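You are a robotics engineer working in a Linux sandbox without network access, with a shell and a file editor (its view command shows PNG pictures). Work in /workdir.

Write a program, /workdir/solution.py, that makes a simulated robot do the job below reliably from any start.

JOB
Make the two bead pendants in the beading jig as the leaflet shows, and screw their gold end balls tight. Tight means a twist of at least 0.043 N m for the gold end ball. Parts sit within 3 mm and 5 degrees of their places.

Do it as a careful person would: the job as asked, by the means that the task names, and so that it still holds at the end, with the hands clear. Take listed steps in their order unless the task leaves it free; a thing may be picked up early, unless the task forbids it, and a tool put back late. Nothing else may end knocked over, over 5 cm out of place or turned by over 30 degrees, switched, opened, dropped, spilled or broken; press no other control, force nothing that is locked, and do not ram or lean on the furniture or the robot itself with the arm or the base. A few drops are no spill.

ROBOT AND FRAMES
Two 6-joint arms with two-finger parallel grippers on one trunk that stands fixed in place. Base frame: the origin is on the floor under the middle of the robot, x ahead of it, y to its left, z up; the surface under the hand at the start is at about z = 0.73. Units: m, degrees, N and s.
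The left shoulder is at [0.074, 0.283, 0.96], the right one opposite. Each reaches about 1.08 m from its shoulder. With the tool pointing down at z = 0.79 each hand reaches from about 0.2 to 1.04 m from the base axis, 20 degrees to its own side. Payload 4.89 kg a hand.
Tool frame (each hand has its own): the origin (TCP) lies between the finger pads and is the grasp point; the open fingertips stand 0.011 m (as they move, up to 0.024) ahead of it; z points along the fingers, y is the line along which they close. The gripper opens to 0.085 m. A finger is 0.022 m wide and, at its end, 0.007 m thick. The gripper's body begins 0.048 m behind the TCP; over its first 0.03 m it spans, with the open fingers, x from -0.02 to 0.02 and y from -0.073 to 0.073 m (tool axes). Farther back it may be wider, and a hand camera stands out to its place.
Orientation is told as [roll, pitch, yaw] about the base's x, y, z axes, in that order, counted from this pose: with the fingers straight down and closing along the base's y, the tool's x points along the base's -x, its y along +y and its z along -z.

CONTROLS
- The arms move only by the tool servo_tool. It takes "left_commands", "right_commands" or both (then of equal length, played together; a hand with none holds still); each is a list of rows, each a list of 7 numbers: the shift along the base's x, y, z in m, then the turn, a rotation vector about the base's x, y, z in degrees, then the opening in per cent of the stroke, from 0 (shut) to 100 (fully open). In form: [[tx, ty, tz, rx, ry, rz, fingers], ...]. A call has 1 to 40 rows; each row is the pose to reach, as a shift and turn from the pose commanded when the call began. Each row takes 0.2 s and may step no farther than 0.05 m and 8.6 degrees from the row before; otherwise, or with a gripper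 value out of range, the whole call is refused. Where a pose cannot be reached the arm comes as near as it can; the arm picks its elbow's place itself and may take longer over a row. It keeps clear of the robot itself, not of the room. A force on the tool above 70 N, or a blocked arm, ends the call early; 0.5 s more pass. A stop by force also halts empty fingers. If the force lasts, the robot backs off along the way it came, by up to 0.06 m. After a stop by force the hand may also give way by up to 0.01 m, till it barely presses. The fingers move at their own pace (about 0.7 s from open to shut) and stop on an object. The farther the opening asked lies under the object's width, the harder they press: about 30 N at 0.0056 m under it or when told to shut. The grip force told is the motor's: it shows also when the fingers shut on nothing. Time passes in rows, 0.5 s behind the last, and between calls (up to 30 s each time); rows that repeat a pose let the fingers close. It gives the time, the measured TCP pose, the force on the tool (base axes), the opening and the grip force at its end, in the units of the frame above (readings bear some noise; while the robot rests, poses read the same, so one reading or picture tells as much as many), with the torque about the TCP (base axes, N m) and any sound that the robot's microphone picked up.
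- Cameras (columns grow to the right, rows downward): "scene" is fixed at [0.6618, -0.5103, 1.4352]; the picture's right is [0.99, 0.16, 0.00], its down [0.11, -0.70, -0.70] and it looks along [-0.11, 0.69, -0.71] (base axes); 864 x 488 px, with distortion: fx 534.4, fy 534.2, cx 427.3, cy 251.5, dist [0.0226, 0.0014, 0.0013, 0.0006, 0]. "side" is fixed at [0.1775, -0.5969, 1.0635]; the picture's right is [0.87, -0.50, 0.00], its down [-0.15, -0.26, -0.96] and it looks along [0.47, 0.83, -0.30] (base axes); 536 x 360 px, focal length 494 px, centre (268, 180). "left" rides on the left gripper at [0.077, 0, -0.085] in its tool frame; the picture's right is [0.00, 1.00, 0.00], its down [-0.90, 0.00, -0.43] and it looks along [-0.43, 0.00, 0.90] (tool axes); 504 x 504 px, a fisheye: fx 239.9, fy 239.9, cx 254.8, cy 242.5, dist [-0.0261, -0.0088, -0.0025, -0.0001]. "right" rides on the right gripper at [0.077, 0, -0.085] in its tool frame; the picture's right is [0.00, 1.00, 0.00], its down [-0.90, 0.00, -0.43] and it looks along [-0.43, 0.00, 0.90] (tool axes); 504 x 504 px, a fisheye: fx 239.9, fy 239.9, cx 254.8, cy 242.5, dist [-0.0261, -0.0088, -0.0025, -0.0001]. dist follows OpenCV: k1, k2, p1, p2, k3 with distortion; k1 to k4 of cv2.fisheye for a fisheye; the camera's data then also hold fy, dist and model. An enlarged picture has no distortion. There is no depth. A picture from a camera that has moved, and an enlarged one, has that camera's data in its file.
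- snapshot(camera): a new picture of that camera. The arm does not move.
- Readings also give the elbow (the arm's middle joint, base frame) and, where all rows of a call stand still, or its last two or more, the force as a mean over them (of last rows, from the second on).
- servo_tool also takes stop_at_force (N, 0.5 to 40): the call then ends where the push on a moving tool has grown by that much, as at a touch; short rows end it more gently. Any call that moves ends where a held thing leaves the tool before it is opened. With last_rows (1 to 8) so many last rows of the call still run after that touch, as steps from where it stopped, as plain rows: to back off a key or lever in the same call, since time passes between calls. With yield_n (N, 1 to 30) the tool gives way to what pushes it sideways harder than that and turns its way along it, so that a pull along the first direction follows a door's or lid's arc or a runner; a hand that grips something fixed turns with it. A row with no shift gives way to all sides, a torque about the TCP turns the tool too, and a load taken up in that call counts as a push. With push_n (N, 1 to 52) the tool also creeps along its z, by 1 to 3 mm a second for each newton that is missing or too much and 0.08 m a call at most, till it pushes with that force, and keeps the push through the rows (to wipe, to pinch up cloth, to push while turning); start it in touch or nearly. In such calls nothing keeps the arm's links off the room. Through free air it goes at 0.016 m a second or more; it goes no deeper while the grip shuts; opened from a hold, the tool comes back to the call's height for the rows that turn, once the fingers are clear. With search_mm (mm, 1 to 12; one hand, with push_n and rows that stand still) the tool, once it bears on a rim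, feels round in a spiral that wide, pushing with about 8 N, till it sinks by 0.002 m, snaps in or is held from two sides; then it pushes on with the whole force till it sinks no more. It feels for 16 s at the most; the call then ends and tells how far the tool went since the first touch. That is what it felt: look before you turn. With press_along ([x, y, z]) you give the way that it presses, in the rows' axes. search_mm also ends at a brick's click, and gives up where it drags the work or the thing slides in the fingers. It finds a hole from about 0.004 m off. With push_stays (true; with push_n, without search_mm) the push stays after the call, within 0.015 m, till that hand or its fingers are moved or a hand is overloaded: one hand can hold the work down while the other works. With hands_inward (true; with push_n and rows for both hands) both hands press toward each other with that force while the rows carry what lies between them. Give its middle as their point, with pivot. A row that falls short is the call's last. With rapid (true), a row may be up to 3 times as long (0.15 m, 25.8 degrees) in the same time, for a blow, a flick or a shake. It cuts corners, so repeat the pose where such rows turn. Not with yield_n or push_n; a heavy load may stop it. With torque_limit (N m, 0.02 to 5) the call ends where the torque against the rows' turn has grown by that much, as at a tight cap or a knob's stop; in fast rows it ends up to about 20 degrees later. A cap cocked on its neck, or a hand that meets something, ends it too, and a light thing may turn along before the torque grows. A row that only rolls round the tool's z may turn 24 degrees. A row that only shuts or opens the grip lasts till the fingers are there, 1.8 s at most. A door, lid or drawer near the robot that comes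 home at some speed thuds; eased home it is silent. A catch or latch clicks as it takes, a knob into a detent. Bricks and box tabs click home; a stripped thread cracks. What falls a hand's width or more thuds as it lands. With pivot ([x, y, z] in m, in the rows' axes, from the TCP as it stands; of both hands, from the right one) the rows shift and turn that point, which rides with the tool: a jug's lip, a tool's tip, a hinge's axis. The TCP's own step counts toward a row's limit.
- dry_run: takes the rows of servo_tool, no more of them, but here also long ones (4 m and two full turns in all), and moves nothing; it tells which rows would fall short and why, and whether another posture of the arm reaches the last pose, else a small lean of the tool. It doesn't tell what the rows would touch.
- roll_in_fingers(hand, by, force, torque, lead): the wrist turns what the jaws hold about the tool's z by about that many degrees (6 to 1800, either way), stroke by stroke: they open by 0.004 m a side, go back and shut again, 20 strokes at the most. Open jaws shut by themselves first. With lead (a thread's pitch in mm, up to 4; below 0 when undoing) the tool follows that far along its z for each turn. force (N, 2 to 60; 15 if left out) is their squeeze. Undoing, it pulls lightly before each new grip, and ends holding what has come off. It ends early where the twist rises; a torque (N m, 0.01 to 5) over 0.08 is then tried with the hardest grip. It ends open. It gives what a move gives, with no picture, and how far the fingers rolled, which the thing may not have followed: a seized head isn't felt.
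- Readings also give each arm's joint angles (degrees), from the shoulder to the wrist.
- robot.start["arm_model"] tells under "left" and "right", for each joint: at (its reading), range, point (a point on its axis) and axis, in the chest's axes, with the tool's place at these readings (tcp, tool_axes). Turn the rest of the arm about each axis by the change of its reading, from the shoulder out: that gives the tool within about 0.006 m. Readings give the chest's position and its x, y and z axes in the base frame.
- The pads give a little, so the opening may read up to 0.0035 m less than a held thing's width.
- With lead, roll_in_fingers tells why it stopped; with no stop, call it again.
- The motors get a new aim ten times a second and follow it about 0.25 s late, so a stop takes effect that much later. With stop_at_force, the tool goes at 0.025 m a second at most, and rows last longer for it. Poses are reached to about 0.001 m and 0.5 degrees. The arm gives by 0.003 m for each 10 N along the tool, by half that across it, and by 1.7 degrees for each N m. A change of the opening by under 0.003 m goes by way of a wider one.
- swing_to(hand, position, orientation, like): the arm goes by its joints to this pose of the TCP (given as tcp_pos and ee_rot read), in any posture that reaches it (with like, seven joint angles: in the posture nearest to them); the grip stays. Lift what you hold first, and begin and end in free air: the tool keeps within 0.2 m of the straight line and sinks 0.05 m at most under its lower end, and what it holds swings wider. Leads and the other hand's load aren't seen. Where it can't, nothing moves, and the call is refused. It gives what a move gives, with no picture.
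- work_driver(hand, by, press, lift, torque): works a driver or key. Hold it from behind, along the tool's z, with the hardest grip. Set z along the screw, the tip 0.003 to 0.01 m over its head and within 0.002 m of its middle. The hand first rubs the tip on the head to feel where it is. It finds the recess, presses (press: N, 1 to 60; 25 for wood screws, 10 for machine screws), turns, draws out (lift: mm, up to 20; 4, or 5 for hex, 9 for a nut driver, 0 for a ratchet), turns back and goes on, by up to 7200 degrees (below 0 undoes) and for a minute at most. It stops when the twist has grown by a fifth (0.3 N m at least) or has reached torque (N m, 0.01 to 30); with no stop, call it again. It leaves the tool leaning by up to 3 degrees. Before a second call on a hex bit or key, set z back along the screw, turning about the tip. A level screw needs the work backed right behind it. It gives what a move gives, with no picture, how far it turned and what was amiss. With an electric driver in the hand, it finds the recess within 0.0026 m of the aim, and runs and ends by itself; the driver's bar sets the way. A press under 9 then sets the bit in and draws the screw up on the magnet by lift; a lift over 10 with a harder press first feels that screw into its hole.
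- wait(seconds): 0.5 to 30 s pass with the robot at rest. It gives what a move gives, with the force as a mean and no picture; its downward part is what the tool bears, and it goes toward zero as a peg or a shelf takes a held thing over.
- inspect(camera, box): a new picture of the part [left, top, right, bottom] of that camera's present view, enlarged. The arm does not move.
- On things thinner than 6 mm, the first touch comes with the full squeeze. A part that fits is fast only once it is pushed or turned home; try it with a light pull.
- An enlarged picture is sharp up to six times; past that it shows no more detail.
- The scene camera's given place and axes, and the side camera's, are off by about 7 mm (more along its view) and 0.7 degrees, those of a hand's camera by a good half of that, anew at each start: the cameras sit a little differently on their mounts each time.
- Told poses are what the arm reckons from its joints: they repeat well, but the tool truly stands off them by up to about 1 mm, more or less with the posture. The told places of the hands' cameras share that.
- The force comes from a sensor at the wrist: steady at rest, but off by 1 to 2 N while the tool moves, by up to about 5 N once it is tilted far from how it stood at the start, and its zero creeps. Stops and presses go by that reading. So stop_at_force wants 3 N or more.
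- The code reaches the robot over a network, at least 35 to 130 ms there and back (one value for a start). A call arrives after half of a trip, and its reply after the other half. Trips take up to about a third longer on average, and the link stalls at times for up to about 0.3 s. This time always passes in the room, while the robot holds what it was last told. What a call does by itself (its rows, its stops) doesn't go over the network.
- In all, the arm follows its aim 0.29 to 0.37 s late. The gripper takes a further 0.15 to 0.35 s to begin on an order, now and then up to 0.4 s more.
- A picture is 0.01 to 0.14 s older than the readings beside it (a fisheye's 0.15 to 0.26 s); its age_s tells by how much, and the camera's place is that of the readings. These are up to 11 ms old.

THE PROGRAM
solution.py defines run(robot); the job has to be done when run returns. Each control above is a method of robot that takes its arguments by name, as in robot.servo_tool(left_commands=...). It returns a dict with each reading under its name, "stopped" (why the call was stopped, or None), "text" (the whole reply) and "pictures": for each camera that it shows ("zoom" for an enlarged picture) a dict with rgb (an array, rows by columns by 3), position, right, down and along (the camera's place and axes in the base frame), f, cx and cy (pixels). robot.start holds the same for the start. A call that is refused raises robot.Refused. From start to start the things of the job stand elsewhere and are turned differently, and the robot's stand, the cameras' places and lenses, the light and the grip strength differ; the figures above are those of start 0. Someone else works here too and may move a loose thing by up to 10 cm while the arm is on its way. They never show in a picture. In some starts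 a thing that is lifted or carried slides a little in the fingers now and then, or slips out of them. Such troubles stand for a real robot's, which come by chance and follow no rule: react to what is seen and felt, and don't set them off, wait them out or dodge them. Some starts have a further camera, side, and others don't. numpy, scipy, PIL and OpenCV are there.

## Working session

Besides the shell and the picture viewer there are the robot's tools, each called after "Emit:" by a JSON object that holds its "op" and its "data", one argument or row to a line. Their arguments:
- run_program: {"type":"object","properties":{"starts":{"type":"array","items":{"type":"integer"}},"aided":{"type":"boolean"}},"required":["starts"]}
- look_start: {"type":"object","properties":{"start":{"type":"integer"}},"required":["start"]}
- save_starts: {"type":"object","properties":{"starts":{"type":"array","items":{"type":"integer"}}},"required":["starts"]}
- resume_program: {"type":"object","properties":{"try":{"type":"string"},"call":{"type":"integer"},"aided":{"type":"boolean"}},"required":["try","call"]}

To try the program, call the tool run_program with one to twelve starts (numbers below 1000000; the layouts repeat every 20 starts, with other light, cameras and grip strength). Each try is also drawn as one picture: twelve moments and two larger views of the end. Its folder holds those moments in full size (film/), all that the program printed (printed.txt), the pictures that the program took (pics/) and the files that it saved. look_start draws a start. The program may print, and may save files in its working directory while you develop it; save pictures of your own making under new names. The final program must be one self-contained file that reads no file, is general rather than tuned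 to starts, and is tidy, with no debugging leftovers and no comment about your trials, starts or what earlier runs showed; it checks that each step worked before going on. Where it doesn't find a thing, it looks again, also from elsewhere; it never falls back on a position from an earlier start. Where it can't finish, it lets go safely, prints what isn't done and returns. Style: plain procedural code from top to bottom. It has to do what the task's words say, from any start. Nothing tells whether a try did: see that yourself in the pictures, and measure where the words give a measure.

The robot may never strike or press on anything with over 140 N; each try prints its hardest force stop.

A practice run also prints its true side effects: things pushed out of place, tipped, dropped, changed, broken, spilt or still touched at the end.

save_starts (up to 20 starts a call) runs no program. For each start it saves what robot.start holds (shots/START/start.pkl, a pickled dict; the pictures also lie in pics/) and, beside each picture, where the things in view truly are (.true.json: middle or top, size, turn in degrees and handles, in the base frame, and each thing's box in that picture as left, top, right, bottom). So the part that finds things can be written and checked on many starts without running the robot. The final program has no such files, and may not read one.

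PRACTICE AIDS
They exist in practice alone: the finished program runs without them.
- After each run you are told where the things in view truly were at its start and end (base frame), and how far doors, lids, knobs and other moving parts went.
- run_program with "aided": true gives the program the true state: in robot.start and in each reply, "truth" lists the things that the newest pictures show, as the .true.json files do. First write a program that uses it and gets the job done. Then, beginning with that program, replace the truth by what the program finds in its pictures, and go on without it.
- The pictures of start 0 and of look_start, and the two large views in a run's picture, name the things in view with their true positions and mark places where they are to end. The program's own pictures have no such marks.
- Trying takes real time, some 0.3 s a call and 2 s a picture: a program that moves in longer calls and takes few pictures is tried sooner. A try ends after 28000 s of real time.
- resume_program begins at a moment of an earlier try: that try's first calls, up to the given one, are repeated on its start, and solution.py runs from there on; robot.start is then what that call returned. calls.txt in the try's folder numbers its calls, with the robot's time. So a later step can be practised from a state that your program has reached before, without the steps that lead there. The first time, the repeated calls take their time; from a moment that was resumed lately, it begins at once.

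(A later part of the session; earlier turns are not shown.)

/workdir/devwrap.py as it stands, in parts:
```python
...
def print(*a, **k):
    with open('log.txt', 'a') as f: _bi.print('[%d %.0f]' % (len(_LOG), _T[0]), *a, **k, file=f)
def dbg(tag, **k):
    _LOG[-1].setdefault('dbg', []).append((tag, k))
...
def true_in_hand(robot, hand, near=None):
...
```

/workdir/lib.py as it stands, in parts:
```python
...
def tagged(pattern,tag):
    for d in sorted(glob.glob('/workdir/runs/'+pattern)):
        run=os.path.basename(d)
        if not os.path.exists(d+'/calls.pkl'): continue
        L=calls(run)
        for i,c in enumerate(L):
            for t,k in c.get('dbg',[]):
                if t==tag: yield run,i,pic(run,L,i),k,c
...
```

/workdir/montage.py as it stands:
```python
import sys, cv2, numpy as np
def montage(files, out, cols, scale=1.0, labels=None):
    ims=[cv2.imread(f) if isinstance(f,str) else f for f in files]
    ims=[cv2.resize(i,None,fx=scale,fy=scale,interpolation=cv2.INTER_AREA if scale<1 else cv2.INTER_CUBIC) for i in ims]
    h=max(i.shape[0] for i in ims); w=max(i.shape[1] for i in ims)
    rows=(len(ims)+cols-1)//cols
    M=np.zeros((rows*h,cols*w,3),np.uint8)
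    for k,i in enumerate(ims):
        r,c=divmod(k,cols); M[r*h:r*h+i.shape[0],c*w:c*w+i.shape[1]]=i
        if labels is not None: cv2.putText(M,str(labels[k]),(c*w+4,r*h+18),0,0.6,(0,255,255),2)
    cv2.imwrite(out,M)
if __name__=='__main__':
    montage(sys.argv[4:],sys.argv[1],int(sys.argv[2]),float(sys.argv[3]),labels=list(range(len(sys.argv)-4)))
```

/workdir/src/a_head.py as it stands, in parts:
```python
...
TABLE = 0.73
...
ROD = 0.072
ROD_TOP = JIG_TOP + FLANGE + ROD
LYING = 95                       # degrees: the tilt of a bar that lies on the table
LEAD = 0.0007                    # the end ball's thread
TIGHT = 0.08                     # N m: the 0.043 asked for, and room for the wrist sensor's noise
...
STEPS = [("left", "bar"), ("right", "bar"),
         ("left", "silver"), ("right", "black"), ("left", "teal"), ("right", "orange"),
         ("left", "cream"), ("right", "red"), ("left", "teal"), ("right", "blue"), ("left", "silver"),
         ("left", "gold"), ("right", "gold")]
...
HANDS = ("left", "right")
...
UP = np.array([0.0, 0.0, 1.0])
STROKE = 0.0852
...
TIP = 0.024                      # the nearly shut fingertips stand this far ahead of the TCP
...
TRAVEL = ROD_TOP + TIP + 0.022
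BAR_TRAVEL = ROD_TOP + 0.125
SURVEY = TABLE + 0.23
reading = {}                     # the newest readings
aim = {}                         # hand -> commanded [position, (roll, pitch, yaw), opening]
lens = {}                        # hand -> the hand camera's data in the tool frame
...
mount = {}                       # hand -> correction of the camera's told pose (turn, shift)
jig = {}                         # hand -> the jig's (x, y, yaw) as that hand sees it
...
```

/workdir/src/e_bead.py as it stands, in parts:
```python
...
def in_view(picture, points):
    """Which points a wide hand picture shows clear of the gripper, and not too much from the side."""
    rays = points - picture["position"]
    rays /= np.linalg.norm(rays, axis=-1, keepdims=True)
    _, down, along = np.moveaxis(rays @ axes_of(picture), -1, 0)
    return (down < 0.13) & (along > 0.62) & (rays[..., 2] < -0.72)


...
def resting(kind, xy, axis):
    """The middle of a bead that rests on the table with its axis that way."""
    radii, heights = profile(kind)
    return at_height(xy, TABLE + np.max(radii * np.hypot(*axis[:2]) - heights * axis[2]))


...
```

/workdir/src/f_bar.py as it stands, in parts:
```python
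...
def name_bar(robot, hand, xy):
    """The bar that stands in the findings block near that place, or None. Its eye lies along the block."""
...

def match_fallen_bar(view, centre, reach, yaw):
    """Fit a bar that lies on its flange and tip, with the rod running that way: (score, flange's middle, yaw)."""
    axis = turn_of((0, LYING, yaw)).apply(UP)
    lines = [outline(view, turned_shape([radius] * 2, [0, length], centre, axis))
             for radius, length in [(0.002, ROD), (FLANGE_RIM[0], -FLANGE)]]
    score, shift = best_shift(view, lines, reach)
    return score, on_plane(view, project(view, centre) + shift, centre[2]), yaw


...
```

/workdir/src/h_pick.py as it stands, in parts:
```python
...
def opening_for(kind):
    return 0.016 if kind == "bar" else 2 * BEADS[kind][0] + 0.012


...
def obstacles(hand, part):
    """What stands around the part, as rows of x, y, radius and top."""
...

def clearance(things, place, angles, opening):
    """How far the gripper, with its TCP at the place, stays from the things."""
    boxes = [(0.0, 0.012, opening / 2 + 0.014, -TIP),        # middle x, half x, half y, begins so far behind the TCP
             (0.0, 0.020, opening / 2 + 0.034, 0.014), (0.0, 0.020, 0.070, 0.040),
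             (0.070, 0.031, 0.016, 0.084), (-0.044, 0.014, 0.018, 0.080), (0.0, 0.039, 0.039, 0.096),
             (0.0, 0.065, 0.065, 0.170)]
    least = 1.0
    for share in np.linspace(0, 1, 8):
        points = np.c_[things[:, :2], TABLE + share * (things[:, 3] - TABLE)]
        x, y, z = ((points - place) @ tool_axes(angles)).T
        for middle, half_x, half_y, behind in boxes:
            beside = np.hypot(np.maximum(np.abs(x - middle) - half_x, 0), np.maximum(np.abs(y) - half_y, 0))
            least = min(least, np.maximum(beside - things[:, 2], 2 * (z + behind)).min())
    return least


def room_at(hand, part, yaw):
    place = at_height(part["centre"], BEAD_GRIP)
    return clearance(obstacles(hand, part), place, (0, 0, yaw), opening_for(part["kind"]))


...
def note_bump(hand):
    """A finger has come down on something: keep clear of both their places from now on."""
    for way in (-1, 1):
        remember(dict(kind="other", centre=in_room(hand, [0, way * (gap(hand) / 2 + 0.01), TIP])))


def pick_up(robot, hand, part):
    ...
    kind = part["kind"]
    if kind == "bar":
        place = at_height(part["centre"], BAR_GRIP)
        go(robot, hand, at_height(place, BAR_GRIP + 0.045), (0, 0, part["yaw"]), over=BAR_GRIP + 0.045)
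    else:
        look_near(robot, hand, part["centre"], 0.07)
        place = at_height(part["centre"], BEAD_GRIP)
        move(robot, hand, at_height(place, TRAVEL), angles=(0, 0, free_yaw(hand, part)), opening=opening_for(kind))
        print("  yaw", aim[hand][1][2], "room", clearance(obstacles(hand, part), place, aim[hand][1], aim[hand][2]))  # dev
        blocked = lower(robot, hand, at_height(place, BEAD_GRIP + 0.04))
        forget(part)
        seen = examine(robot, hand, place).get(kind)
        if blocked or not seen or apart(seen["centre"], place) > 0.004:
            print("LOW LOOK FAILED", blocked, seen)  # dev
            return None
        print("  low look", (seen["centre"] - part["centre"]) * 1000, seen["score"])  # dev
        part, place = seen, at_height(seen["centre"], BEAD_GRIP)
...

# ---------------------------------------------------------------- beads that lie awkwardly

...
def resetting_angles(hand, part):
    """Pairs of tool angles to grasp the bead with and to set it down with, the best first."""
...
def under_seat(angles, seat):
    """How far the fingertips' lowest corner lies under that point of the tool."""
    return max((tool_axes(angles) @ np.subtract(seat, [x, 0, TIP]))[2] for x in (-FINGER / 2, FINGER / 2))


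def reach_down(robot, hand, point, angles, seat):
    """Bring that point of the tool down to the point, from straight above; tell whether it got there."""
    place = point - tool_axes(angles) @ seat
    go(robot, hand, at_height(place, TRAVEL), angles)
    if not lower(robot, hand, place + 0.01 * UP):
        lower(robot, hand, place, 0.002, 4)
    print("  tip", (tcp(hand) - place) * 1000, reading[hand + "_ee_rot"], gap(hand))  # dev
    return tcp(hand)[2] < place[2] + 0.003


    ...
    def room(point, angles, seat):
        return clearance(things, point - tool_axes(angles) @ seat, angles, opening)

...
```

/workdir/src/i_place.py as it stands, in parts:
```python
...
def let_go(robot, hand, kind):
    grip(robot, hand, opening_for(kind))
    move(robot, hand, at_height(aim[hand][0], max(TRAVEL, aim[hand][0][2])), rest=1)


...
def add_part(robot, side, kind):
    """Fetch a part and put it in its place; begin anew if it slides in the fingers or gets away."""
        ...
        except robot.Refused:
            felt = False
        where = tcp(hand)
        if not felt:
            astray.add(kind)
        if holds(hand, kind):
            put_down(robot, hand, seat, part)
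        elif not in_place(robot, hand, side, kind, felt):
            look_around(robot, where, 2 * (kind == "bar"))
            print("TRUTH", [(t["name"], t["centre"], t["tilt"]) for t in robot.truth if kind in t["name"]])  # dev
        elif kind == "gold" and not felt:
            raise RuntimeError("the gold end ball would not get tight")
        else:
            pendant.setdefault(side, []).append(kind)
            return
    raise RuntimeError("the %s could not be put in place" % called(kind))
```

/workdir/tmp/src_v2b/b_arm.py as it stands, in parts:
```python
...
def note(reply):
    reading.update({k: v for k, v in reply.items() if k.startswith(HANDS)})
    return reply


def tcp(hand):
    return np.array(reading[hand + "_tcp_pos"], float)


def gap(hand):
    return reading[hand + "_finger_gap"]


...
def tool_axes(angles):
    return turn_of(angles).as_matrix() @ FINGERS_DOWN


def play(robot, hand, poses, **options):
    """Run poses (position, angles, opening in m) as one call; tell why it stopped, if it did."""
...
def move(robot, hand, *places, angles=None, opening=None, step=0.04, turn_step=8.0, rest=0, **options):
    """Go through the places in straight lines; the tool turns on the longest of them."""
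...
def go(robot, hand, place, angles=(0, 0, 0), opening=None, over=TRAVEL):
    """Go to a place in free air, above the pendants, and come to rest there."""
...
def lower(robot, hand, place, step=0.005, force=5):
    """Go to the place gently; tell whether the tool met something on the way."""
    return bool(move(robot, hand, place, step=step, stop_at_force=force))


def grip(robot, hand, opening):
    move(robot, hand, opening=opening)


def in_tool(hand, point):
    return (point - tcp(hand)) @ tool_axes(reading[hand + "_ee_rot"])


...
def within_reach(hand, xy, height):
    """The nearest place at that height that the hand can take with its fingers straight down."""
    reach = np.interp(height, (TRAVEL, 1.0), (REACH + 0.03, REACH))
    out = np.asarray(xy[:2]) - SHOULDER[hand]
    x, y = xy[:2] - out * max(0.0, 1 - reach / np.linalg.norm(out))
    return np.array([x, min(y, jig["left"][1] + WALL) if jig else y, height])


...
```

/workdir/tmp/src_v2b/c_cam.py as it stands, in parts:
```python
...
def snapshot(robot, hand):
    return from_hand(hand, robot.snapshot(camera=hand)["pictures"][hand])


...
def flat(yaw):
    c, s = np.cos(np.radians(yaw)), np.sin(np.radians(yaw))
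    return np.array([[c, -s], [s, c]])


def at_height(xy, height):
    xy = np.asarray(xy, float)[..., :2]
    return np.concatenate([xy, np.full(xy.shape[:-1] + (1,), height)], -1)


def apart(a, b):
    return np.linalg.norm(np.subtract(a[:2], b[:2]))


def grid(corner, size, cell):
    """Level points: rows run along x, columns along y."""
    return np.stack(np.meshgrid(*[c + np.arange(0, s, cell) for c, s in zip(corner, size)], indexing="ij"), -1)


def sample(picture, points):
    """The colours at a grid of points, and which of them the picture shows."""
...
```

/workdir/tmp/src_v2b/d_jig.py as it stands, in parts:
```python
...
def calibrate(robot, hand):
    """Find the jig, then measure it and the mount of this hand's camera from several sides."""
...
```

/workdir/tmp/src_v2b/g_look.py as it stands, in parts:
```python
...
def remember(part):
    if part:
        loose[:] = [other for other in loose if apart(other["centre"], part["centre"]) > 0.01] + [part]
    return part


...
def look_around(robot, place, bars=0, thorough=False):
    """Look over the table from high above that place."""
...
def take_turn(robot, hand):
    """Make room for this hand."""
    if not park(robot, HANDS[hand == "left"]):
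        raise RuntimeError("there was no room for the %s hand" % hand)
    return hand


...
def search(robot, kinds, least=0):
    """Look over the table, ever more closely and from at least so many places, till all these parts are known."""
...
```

```bash
cd /workdir && python3 - <<'EOF'
p='/workdir/src/f_bar.py'; s=open(p).read()
s=s[:s.index('def match_fallen_bar')]+'''def spot_fallen_bar(picture, place, radius):
    """The best match of a bar lying near that place in a wide picture: (score, x and y of its flange, rod's yaw)."""
    best = (0.0, 0.0, 0.0, 0.0)
    square = grid([-radius - ROD] * 2, [2 * (radius + ROD)] * 2, 0.001)
    for yaw in range(-180, 180, 3):
        points = at_height(square @ flat(yaw).T + place[:2], TABLE + 0.006)
        white = cv2.blur(np.log(sample(picture, points)[0][..., 2] + 15), (2, 4))

        def at(values, along, across=0):
            return np.roll(values, (-along, -across), (0, 1))

        def above(values, *others):
            return np.tanh((values - np.max(others, axis=0)) / 0.1)

        line = cv2.blur(above(white, at(white, 0, -4), at(white, 0, 4)), (1, 20))
        rod = np.min([at(line, along) for along in (16, 36, 58)], axis=0)
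        flange = sum(above(at(white, -2, side), at(white, 6, side), at(white, -2, 3 * side)) for side in (-4, 4)) / 2
        score = (rod + 0.5 * flange - 0.5 * np.maximum(at(line, 88), 0)) / 1.5
        score *= in_view(picture, points) & (np.linalg.norm(square, axis=2) < radius)
        i = np.unravel_index(score.argmax(), score.shape)
        best = max(best, (float(score[i]), *points[i][:2], float(yaw)))
    return best
'''
open(p,'w').write(s)
EOF
cat > ev19.py <<'EOF'
from lib import *
import time
from multiprocessing import Pool
cv2.setNumThreads(1)
def work(a):
    run,i,p,T=a; t0=time.time()
    s,x,y,yaw=spot_fallen_bar(p,p['position'],0.25)
    mid=np.array([x,y])+0.027*flat(yaw)@[1,0]
    return '%s %d score %.2f at %.3f %.3f yaw %d'%(run,i,s,x,y,yaw)+' '+str([(t['tilt'],np.round(1000*(np.array(t['centre'][:2])-mid)@flat(yaw)).tolist(),bool(in_view(p,np.array(t['centre'])))) for t in T if t['tilt']>10])+' %.0fs'%(time.time()-t0)
jobs=[(run,i,p,[t for t in c['reply']['truth'] if t['name']=='pendant bar']) for run,i,p,k,c in tagged('025_*','barsurvey')]
jobs+=[(run,i,p,[]) for run,i,p,k,c in tagged('026_*','survey') if p['position'][2]>1.0 and i<75][::5]
with Pool() as P:
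    for l in P.map(work,jobs): print(l)
EOF
python3 ev19.py
```

```text
025_start54 38 score 0.78 at 0.852 0.469 yaw 81 [] 6s
025_start54 50 score 0.56 at 0.778 0.424 yaw -93 [] 6s
025_start55 38 score 0.59 at 0.825 0.299 yaw -120 [(95, [13.0, 84.0], False)] 6s
025_start55 57 score 0.85 at 0.802 0.155 yaw -27 [(95, [9.0, 93.0], False), (95, [-4.0, 0.0], True)] 6s
025_start60 37 score 1.00 at 0.563 0.198 yaw -156 [(95, [5.0, -1.0], True)] 7s
025_start60 56 score 1.00 at 0.562 0.198 yaw -156 [(95, [13.0, -78.0], True), (95, [5.0, -1.0], True)] 6s
025_start61 38 score 0.86 at 0.772 0.468 yaw 78 [] 6s
025_start61 50 score 0.53 at 0.760 0.011 yaw 84 [(95, [216.0, 148.0], True)] 6s
025_start62 38 score 0.69 at 0.752 0.199 yaw -42 [(95, [-1.0, -1.0], True)] 6s
025_start62 57 score 0.91 at 0.750 0.201 yaw -45 [(95, [-37.0, -115.0], True), (95, [1.0, 0.0], True)] 6s
025_start63 38 score 0.93 at 0.636 0.155 yaw 120 [(88, [-1.0, 5.0], True)] 5s
025_start63 57 score 0.71 at 0.635 0.161 yaw 120 [(120, [-79.0, -13.0], True), (88, [-7.0, 8.0], True)] 6s
026_start64 28 score 0.74 at 0.729 0.458 yaw 93 [] 6s
026_start65 42 score 0.63 at 0.648 -0.181 yaw -93 [] 6s
026_start66 54 score 0.52 at 0.548 -0.270 yaw -93 [] 7s
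026_start67 60 score 0.52 at 0.428 0.011 yaw -90 [] 6s
026_start76 28 score 0.48 at 0.793 0.162 yaw 84 [] 6s
026_start77 42 score 0.61 at 0.797 0.193 yaw 3 [] 6s
026_start78 54 score 0.53 at 0.516 0.201 yaw 87 [] 6s
026_start79 61 score 0.70 at 0.725 0.126 yaw -93 [] 5s
026_start81 28 score 0.55 at 0.676 0.372 yaw 90 [] 5s
026_start94 42 score 0.51 at 0.746 -0.283 yaw -93 [] 6s
```

```bash
cd /workdir && python3 - <<'EOF'
p='/workdir/src/f_bar.py'; s=open(p).read()
s=s[:s.index('def spot_fallen_bar')]+'''def lying_bar_scores(picture, points):
    """How well a bar fits with its flange at each point of a millimetre grid and its rod along the grid's rows."""
    def at(values, along, across=0):
        return np.roll(values, (-along, -across), (0, 1))

    def above(values, *others):
        return np.tanh((values - np.max(others, axis=0)) / 0.1)

    white = cv2.blur(np.log(sample(picture, points)[0][..., 2] + 15), (2, 4))
    line = cv2.blur(above(white, at(white, 0, -4), at(white, 0, 4)), (1, 20))
    rod = np.min([at(line, along) for along in (16, 36, 58)], axis=0)
    flange = sum(above(at(white, -2, side), at(white, 6, side), at(white, -2, 3 * side)) for side in (-4, 4)) / 2
    return (2 * rod + flange - np.maximum(at(line, 88), 0)) / 3 * in_view(picture, points)


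def find_lying_bar(robot, hand, place):
    """Look from three sides for a bar that lies near that place: (its flange's x and y, its rod's yaw), or None."""
    pictures = []
    for offset in [(0.08, 0.0), (0.0, 0.07), (-0.01, -0.07)]:
        go(robot, hand, within_reach(hand, place[:2] + offset, SURVEY), opening=STROKE)
        pictures.append(snapshot(robot, hand))
        dbg("lyingsurvey", place=place)  # dev
    square = grid((-0.25, -0.25), (0.5, 0.5), 0.001)
    best = (0.5, None)
    for yaw in range(-180, 180, 3):
        points = at_height(square @ flat(yaw).T + place[:2], TABLE + 0.006)
        scores = np.median([lying_bar_scores(p, points) for p in pictures], axis=0)
        scores *= np.linalg.norm(square, axis=2) < 0.17
        i = np.unravel_index(scores.argmax(), scores.shape)
        if scores[i] > best[0]:
            best = (scores[i], (points[i][:2], yaw))
    print("  lying", best, [(t["centre"], t["tilt"]) for t in robot.truth if t["name"] == "pendant bar"], best[1] and best[1][0] + flat(best[1][1]) @ [0.027, 0])  # dev
    return best[1]
'''
open(p,'w').write(s)
p='/workdir/src/a_head.py'; s=open(p).read()
s=s.replace("LYING = 95                       # degrees: the tilt of a bar that lies on the table\n","")
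open(p,'w').write(s)

p='/workdir/src/h_pick.py'; s=open(p).read()
s=s.replace("beads that lie awkwardly","parts that lie awkwardly")
s=s.replace('''def clearance(things, place, angles, opening):
    """How far the gripper, with its TCP at the place, stays from the things."""
''','''def clearance(things, point, angles, seat, opening):
    """How far the gripper stays from the things when that seat in the tool is at the point."""
''')
s=s.replace('''        x, y, z = ((points - place) @ tool_axes(angles)).T
''','''        x, y, z = ((points - point) @ tool_axes(angles) + seat).T
''')
s=s.replace("clearance(obstacles(hand, part), place, (0, 0, yaw), opening_for","clearance(obstacles(hand, part), place, (0, 0, yaw), 0, opening_for")
s=s.replace("clearance(obstacles(hand, part), place, aim[hand][1], aim[hand][2])","clearance(obstacles(hand, part), place, aim[hand][1], 0, aim[hand][2])")
s=s[:s.index('def reach_down')]+'''def reach_down(robot, hand, point, angles, seat, over):
    """Bring that seat in the tool down to the point, from straight above; tell whether it got there."""
    place = point - tool_axes(angles) @ seat
    go(robot, hand, at_height(place, over), angles, over=over)
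    if not lower(robot, hand, place + 0.01 * UP):
        lower(robot, hand, place, 0.002, 4)
    print("  tip", (tcp(hand) - place) * 1000, reading[hand + "_ee_rot"], gap(hand))  # dev
    return tcp(hand)[2] < place[2] + 0.003


def shift_part(robot, hand, kind, seat, start, grasp, end, release):
    """Take a part from one point to another, with the tool at these angles; tell whether the fingers got hold of it."""
    grip(robot, hand, opening_for(kind))
    held = reach_down(robot, hand, start, grasp, seat, TRAVEL)
    if held:
        grip(robot, hand, 0)
        held = gap(hand) > 0.0015
    else:
        note_bump(hand)
    if held:
        reach_down(robot, hand, end, release, seat, BAR_TRAVEL if kind == "bar" else TRAVEL)
    let_go(robot, hand, kind)
    return held


def free_place(hand, near, height, room):
    """The place in front of the jig that has most room, or the nearest one that has plenty."""
    return max(at_height(grid(jig[hand][:2] - [0.24, 0.16], (0.07, 0.33), 0.02), height).reshape(-1, 3),
               key=lambda point: min(room(point), 0.04) - 0.01 * apart(point, near))


def reset_bead(robot, hand, part):
    """Move a bead to a free place in front of the jig, and stand it up there if it can be grasped across its axis."""
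    kind, centre = part["kind"], part["centre"]
    things, opening = obstacles(hand, part), opening_for(kind)

    def lowest(angles, aside):   # the seat at which the fingertips just clear the table
        return np.array([aside, 0, TIP - (centre[2] - TABLE - 0.001 - under_seat(angles, [aside, 0, TIP]))])

    plans = [(grasp, release, lowest(grasp, aside)) for grasp, release in resetting_angles(hand, part)
             for aside in (0, -0.003, 0.003, -0.006, 0.006)]
    grasp, release, seat = max(plans, key=lambda p: min(clearance(things, centre, p[0], p[2], opening), 0.002))
    height = max(TABLE + under_seat(release, seat), resting(kind, centre, UP)[2]) + 0.0015
    free = free_place(hand, centre, height, lambda point: clearance(things, point, release, seat, opening))
    print("RESET", kind, centre, part["tilt"], part["yaw"], round(part["score"], 2), np.array(grasp[1:]), np.array(release[1:]), seat, free, "room %.3f %.3f" % (clearance(things, centre, grasp, seat, opening), clearance(things, free, release, seat, opening)), true_in_hand(robot, hand, centre))  # dev
    if shift_part(robot, hand, kind, seat, centre, grasp, free, release):
        part["centre"] = free


def reset_bar(robot, place, hole):
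    """Stand a bar that lies near that place back in its hole; first lay it in front of the jig, tip toward the jig."""
    hand, opening = take_turn(robot, "left"), opening_for("bar")
    tips, corner = np.array([0, 0, TIP - 0.005]), np.array([-0.007, 0, TIP - 0.0033])      # seats in the fingers
    laid = False
    for _ in range(6):
        found = find_lying_bar(robot, hand, place)
        if not found:
            return
        place, yaw = found
        things = obstacles(hand, None)
        start = at_height(place + flat(yaw) @ [0.022, 0], TABLE + 0.006)
        if laid and abs(yaw) < 75:               # it lies at 95 degrees, so the tool pitches by that much
            end = hole + 0.016 * UP
            release = max([(0, -40, turn) for turn in sorted(range(-60, 61, 10), key=abs)],
                          key=lambda angles: min(clearance(things, end, angles, corner, opening), 0.01))
            print("RAISE", start, yaw, release, clearance(things, start, (0, 55, yaw), corner, opening), clearance(things, end, release, corner, opening))  # dev
            if shift_part(robot, hand, "bar", corner, start, (0, 55, yaw), end, release):
                place = hole
                if remember(standing_bar(robot, hand, hole)):
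                    return
            laid = False
        else:
            grasp = (0, 0, (yaw + 90) % 180 - 90)
            release = (0, 0, np.clip(grasp[2] - yaw, -120, 120))
            heading = yaw + release[2] - grasp[2]
            start = max([start + at_height(flat(yaw) @ [along, 0], 0) for along in (0, 0.013, 0.026)],
                        key=lambda point: min(clearance(things, point, grasp, tips, opening), 0.003))
            end = free_place(hand, place, TABLE + 0.007, lambda point: min(
                clearance(things, point + at_height(flat(heading) @ [along, 0], 0), (0, 55, heading), corner, opening)
                for along in (-0.06, -0.03, 0, 0.04)))
            print("LAY", start, yaw, end, heading, clearance(things, start, grasp, tips, opening))  # dev
            laid = shift_part(robot, hand, "bar", tips, start, grasp, end, release)
            place = end if laid else place


def standing_bar(robot, hand, hole):
    go(robot, hand, within_reach(hand, hole, TRAVEL))
    return name_bar(robot, hand, hole)
'''
open(p,'w').write(s)

p='/workdir/src/i_place.py'; s=open(p).read()
s=s.replace('''            look_around(robot, where, 2 * (kind == "bar"))
''','''            look_around(robot, where, 2 * (kind == "bar"))
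            if kind == "bar":
                reset_bar(robot, where, part["centre"])
''')
open(p,'w').write(s)
EOF
cat > tmp/z_bar.py <<'EOF'


_carry, _plan = carry, {}
def carry(robot, hand, kind, seat, point, yaw, over=TRAVEL):
    key, rng = _plan["step"], _plan["rng"]
    if key not in _plan:
        _plan[key] = 1
        move(robot, hand, at_height(aim[hand][0], over))
        a, b = aim[hand][0], at_height(point - tool_axes((0, 0, yaw)) @ seat, over)
        n = max(4, int(np.ceil(apart(a, b) / 0.04)))
        k0 = int(rng.integers(1, n))
        play(robot, hand, [(a + (b - a) * k / n, aim[hand][1], 0 if k < k0 else opening_for(kind)) for k in range(1, min(n, k0 + 3) + 1)])
        grip(robot, hand, 0)
        print("DROPPED", kind, k0, n, tcp(hand))
    return _carry(robot, hand, kind, seat, point, yaw, over)


def run(robot):
    note(robot.start)
    _plan["rng"] = np.random.default_rng(int(tcp("left")[0] * 1e4 + robot.start["pictures"]["left"]["rgb"].sum()))
    for hand in HANDS:
        aim[hand] = [tcp(hand), np.array(reading[hand + "_ee_rot"], float), gap(hand)]
        picture, axes = robot.start["pictures"][hand], tool_axes(reading[hand + "_ee_rot"])
        lens[hand] = dict(picture, position=in_tool(hand, picture["position"]),
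                          **{k: picture[k] @ axes for k in ("right", "down", "along")})
        mount[hand] = np.zeros(6)
    calibrate(robot, take_turn(robot, "left"))
    search(robot, ["bar", "bar"], least=4)
    for n, (side, kind) in enumerate(STEPS[:2]):
        _plan["step"] = n
        try:
            print("STEP", kind)
            add_part(robot, side, kind)
        except RuntimeError as e:
            print("Stopped", e)
            break
EOF
./build.sh tmp/z_bar.py
```

```text
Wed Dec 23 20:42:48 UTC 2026
```

Emit:
{"op": "run_program", "data": {
  "starts": [60,62,55],
  "aided": true
}}

```text
start 60: the program ran to its end; ended at 425 s after 252 calls; force stops 0; side effects: none; picture: runs/027_start60/film.png
truly, at the start (base frame, m): pendant bar middle [0.568, 0.293, 0.783], turned -68.0 degrees; silver spacer bead middle [0.476, -0.187, 0.735], turned -58.0 degrees; teal barrel bead middle [0.503, 0.104, 0.737], turned -83.0 degrees; cream round bead middle [0.685, -0.174, 0.739], turned -122.0 degrees; teal barrel bead middle [0.741, -0.01, 0.737], turned 67.0 degrees; silver spacer bead middle [0.525, -0.137, 0.735], turned -70.0 degrees; pendant bar middle [0.586, 0.248, 0.783], turned -68.0 degrees; black drum bead middle [0.549, -0.068, 0.736], turned -148.0 degrees; orange round bead middle [0.707, 0.177, 0.738], turned -69.0 degrees; red melon bead middle [0.66, 0.317, 0.739], turned 92.0 degrees; blue barrel bead middle [0.67, -0.044, 0.739], turned 106.0 degrees; gold end ball middle [0.549, 0.119, 0.737], turned -76.0 degrees; gold end ball middle [0.453, -0.105, 0.737], turned 60.0 degrees; findings block middle [0.577, 0.27, 0.741], turned -68.0 degrees; green round bead middle [0.613, -0.099, 0.738], turned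 -90.0 degrees; copper sheet middle [0.568, -0.283, 0.747], turned -90.0 degrees
truly, at the end (base frame, m): pendant bar middle [0.638, 0.06, 0.79], turned 89.0 degrees; silver spacer bead middle [0.476, -0.187, 0.735], turned -58.0 degrees; teal barrel bead middle [0.503, 0.104, 0.737], turned -83.0 degrees; cream round bead middle [0.685, -0.174, 0.739], turned -122.0 degrees; teal barrel bead middle [0.741, -0.01, 0.737], turned 67.0 degrees; silver spacer bead middle [0.525, -0.137, 0.735], turned -70.0 degrees; pendant bar middle [0.638, 0.132, 0.79], turned 93.0 degrees; black drum bead middle [0.549, -0.068, 0.736], turned -148.0 degrees; orange round bead middle [0.707, 0.177, 0.738], turned -69.0 degrees; red melon bead middle [0.66, 0.317, 0.739], turned 92.0 degrees; blue barrel bead middle [0.67, -0.044, 0.739], turned 106.0 degrees; gold end ball middle [0.549, 0.119, 0.737], turned -76.0 degrees; gold end ball middle [0.453, -0.105, 0.737], turned 60.0 degrees; purple barrel bead middle [0.543, 0.168, 0.737], turned -90.0 degrees; green round bead middle [0.613, -0.099, 0.738], turned -90.0 degrees; pendant leaflet middle [0.878, 0.113, 0.863], turned -88.0 degrees

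start 62: the program ran to its end; ended at 236 s after 527 calls; force stops 0; side effects: none; picture: runs/027_start62/film.png
truly, at the start (base frame, m): pendant bar middle [0.776, 0.302, 0.783], turned -82.0 degrees; silver spacer bead middle [0.489, -0.085, 0.735], turned -52.0 degrees; teal barrel bead middle [0.72, 0.38, 0.737], turned 96.0 degrees; cream round bead middle [0.636, -0.044, 0.739], turned 50.0 degrees; teal barrel bead middle [0.633, 0.347, 0.737], turned 31.0 degrees; silver spacer bead middle [0.576, 0.014, 0.735], turned -19.0 degrees; pendant bar middle [0.783, 0.255, 0.783], turned -82.0 degrees; black drum bead middle [0.651, 0.247, 0.736], turned 138.0 degrees; orange round bead middle [0.821, 0.139, 0.738], turned -120.0 degrees; red melon bead middle [0.704, 0.267, 0.739], turned -91.0 degrees; blue barrel bead middle [0.752, -0.021, 0.739], turned -138.0 degrees; gold end ball middle [0.806, 0.058, 0.737], turned -77.0 degrees; gold end ball middle [0.632, 0.107, 0.737], turned -93.0 degrees; green round bead middle [0.713, -0.099, 0.738], turned -90.0 degrees; copper sheet middle [0.668, -0.283, 0.747], turned -90.0 degrees; purple barrel bead middle [0.643, 0.168, 0.737], turned -90.0 degrees
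truly, at the end (base frame, m): pendant bar middle [0.717, 0.244, 0.735], turned -175.0 degrees; silver spacer bead middle [0.489, -0.085, 0.735], turned -52.0 degrees; teal barrel bead middle [0.72, 0.38, 0.737], turned 96.0 degrees; cream round bead middle [0.636, -0.044, 0.739], turned 50.0 degrees; teal barrel bead middle [0.633, 0.347, 0.737], turned 31.0 degrees; silver spacer bead middle [0.576, 0.014, 0.735], turned -19.0 degrees; pendant bar middle [0.738, 0.132, 0.79], turned -90.0 degrees; black drum bead middle [0.651, 0.247, 0.736], turned 138.0 degrees; orange round bead middle [0.821, 0.139, 0.738], turned -120.0 degrees; red melon bead middle [0.695, 0.271, 0.741], turned -95.0 degrees; blue barrel bead middle [0.752, -0.021, 0.739], turned -138.0 degrees; gold end ball middle [0.806, 0.058, 0.737], turned -77.0 degrees; gold end ball middle [0.632, 0.107, 0.737], turned -93.0 degrees; green round bead middle [0.713, -0.099, 0.738], turned -90.0 degrees; copper sheet middle [0.668, -0.283, 0.747], turned -90.0 degrees; plate rest middle [0.718, -0.283, 0.738], turned -90.0 degrees

start 55: the program ran to its end; ended at 252 s after 573 calls; force stops 0; side effects: none; picture: runs/027_start55/film.png
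truly, at the start (base frame, m): pendant bar middle [0.822, 0.284, 0.783], turned -116.0 degrees; silver spacer bead middle [0.577, 0.007, 0.735], turned 151.0 degrees; teal barrel bead middle [0.561, 0.302, 0.737], turned 82.0 degrees; cream round bead middle [0.542, 0.049, 0.739], turned 123.0 degrees; teal barrel bead middle [0.618, 0.274, 0.737], turned 113.0 degrees; silver spacer bead middle [0.548, -0.048, 0.735], turned 106.0 degrees; pendant bar middle [0.801, 0.24, 0.783], turned -116.0 degrees; black drum bead middle [0.813, 0.048, 0.736], turned 18.0 degrees; orange round bead middle [0.636, 0.233, 0.738], turned -160.0 degrees; red melon bead middle [0.453, 0.129, 0.739], turned 179.0 degrees; blue barrel bead middle [0.786, -0.025, 0.739], turned 80.0 degrees; gold end ball middle [0.753, 0.365, 0.737], turned 156.0 degrees; gold end ball middle [0.653, -0.011, 0.737], turned -52.0 degrees; green round bead middle [0.713, -0.099, 0.738], turned -90.0 degrees; copper sheet middle [0.668, -0.283, 0.747], turned -90.0 degrees; plate rest middle [0.718, -0.283, 0.738], turned -90.0 degrees
truly, at the end (base frame, m): pendant bar middle [0.751, 0.248, 0.736], turned 163.0 degrees; silver spacer bead middle [0.577, 0.007, 0.735], turned 151.0 degrees; teal barrel bead middle [0.561, 0.302, 0.737], turned 82.0 degrees; cream round bead middle [0.542, 0.049, 0.739], turned 123.0 degrees; teal barrel bead middle [0.618, 0.274, 0.737], turned 113.0 degrees; silver spacer bead middle [0.548, -0.048, 0.735], turned 106.0 degrees; pendant bar middle [0.738, 0.133, 0.79], turned -90.0 degrees; black drum bead middle [0.813, 0.048, 0.736], turned 18.0 degrees; orange round bead middle [0.636, 0.233, 0.738], turned -160.0 degrees; red melon bead middle [0.453, 0.129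, 0.739], turned 179.0 degrees; blue barrel bead middle [0.786, -0.025, 0.739], turned 80.0 degrees; gold end ball middle [0.753, 0.365, 0.737], turned 156.0 degrees; gold end ball middle [0.653, -0.011, 0.737], turned -52.0 degrees; green round bead middle [0.713, -0.099, 0.738], turned -90.0 degrees; copper sheet middle [0.668, -0.283, 0.747], turned -90.0 degrees; plate rest middle [0.718, -0.283, 0.738], turned -90.0 degrees
```

```bash
cd /workdir; ls; ls runs 2>/dev/null | tail -20; cat sl.py; wc -l src/*
```

```text
__pycache__
build.sh
devlib.py
devrun.py
devwrap.py
ev1.py
ev10.py
ev11.py
ev12.py
ev13.py
ev14.py
ev15.py
ev16.py
ev17.py
ev18.py
ev19.py
ev2.py
ev3.py
ev4.py
ev5.py
ev6.py
ev7.py
ev8.py
ev9.py
exp.py
exp2.py
final.sh
fit1.py
fit2.py
fit3.py
lib.py
montage.py
odd.sh
pics
runs
shots
sl.py
solution.py
src
st.py
start0
sv.py
t.py
tmp
025_start55
025_start60
025_start61
025_start62
025_start63
026_start64
026_start65
026_start66
026_start67
026_start75
026_start76
026_start77
026_start78
026_start79
026_start80
026_start81
026_start94
027_start55
027_start60
027_start62
import sys,re
for run in sys.argv[2:]:
    print('==',run)
    for l in open(f'/workdir/runs/{run}/log.txt'):
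        if re.search(sys.argv[1],l):
            l=re.sub(r'np\.float\d+\(([^)]*)\)',r'\1',l.rstrip())
            l=re.sub(r'(-?\d+\.\d{3})\d+',r'\1',l); l=re.sub(r'seat \[[^\]]*\]','',l); l=re.sub(r' +',' ',l)
            print(l[:200])
   73 src/a_head.py
  108 src/b_arm.py
   87 src/c_cam.py
  105 src/d_jig.py
  193 src/e_bead.py
   96 src/f_bar.py
  143 src/g_look.py
  235 src/h_pick.py
  208 src/i_place.py
   30 src/z_run.py
 1278 total
```

```bash
cd /workdir; python3 sl.py 'DROPPED|lying|LAY|RAISE|  tip|Stopped|Traceback' 027_start62 027_start55 | cut -c1-220 | head -80
```

```text
== 027_start62
[59 56] DROPPED bar 4 5 [0.738 0.132 0.960]
[73 65] lying (0.5, None) [([0.717, 0.244, 0.735], 95), ([0.783, 0.255, 0.783], 0)] None
[527 232] Stopped no pendant bar was found that could be picked up
== 027_start55
[57 56] DROPPED bar 4 5 [0.739 0.132 0.959]
[75 68] lying (0.5, None) [([0.751, 0.248, 0.736], 95), ([0.801, 0.24, 0.783], 0)] None
[573 248] Stopped no pendant bar was found that could be picked up
```

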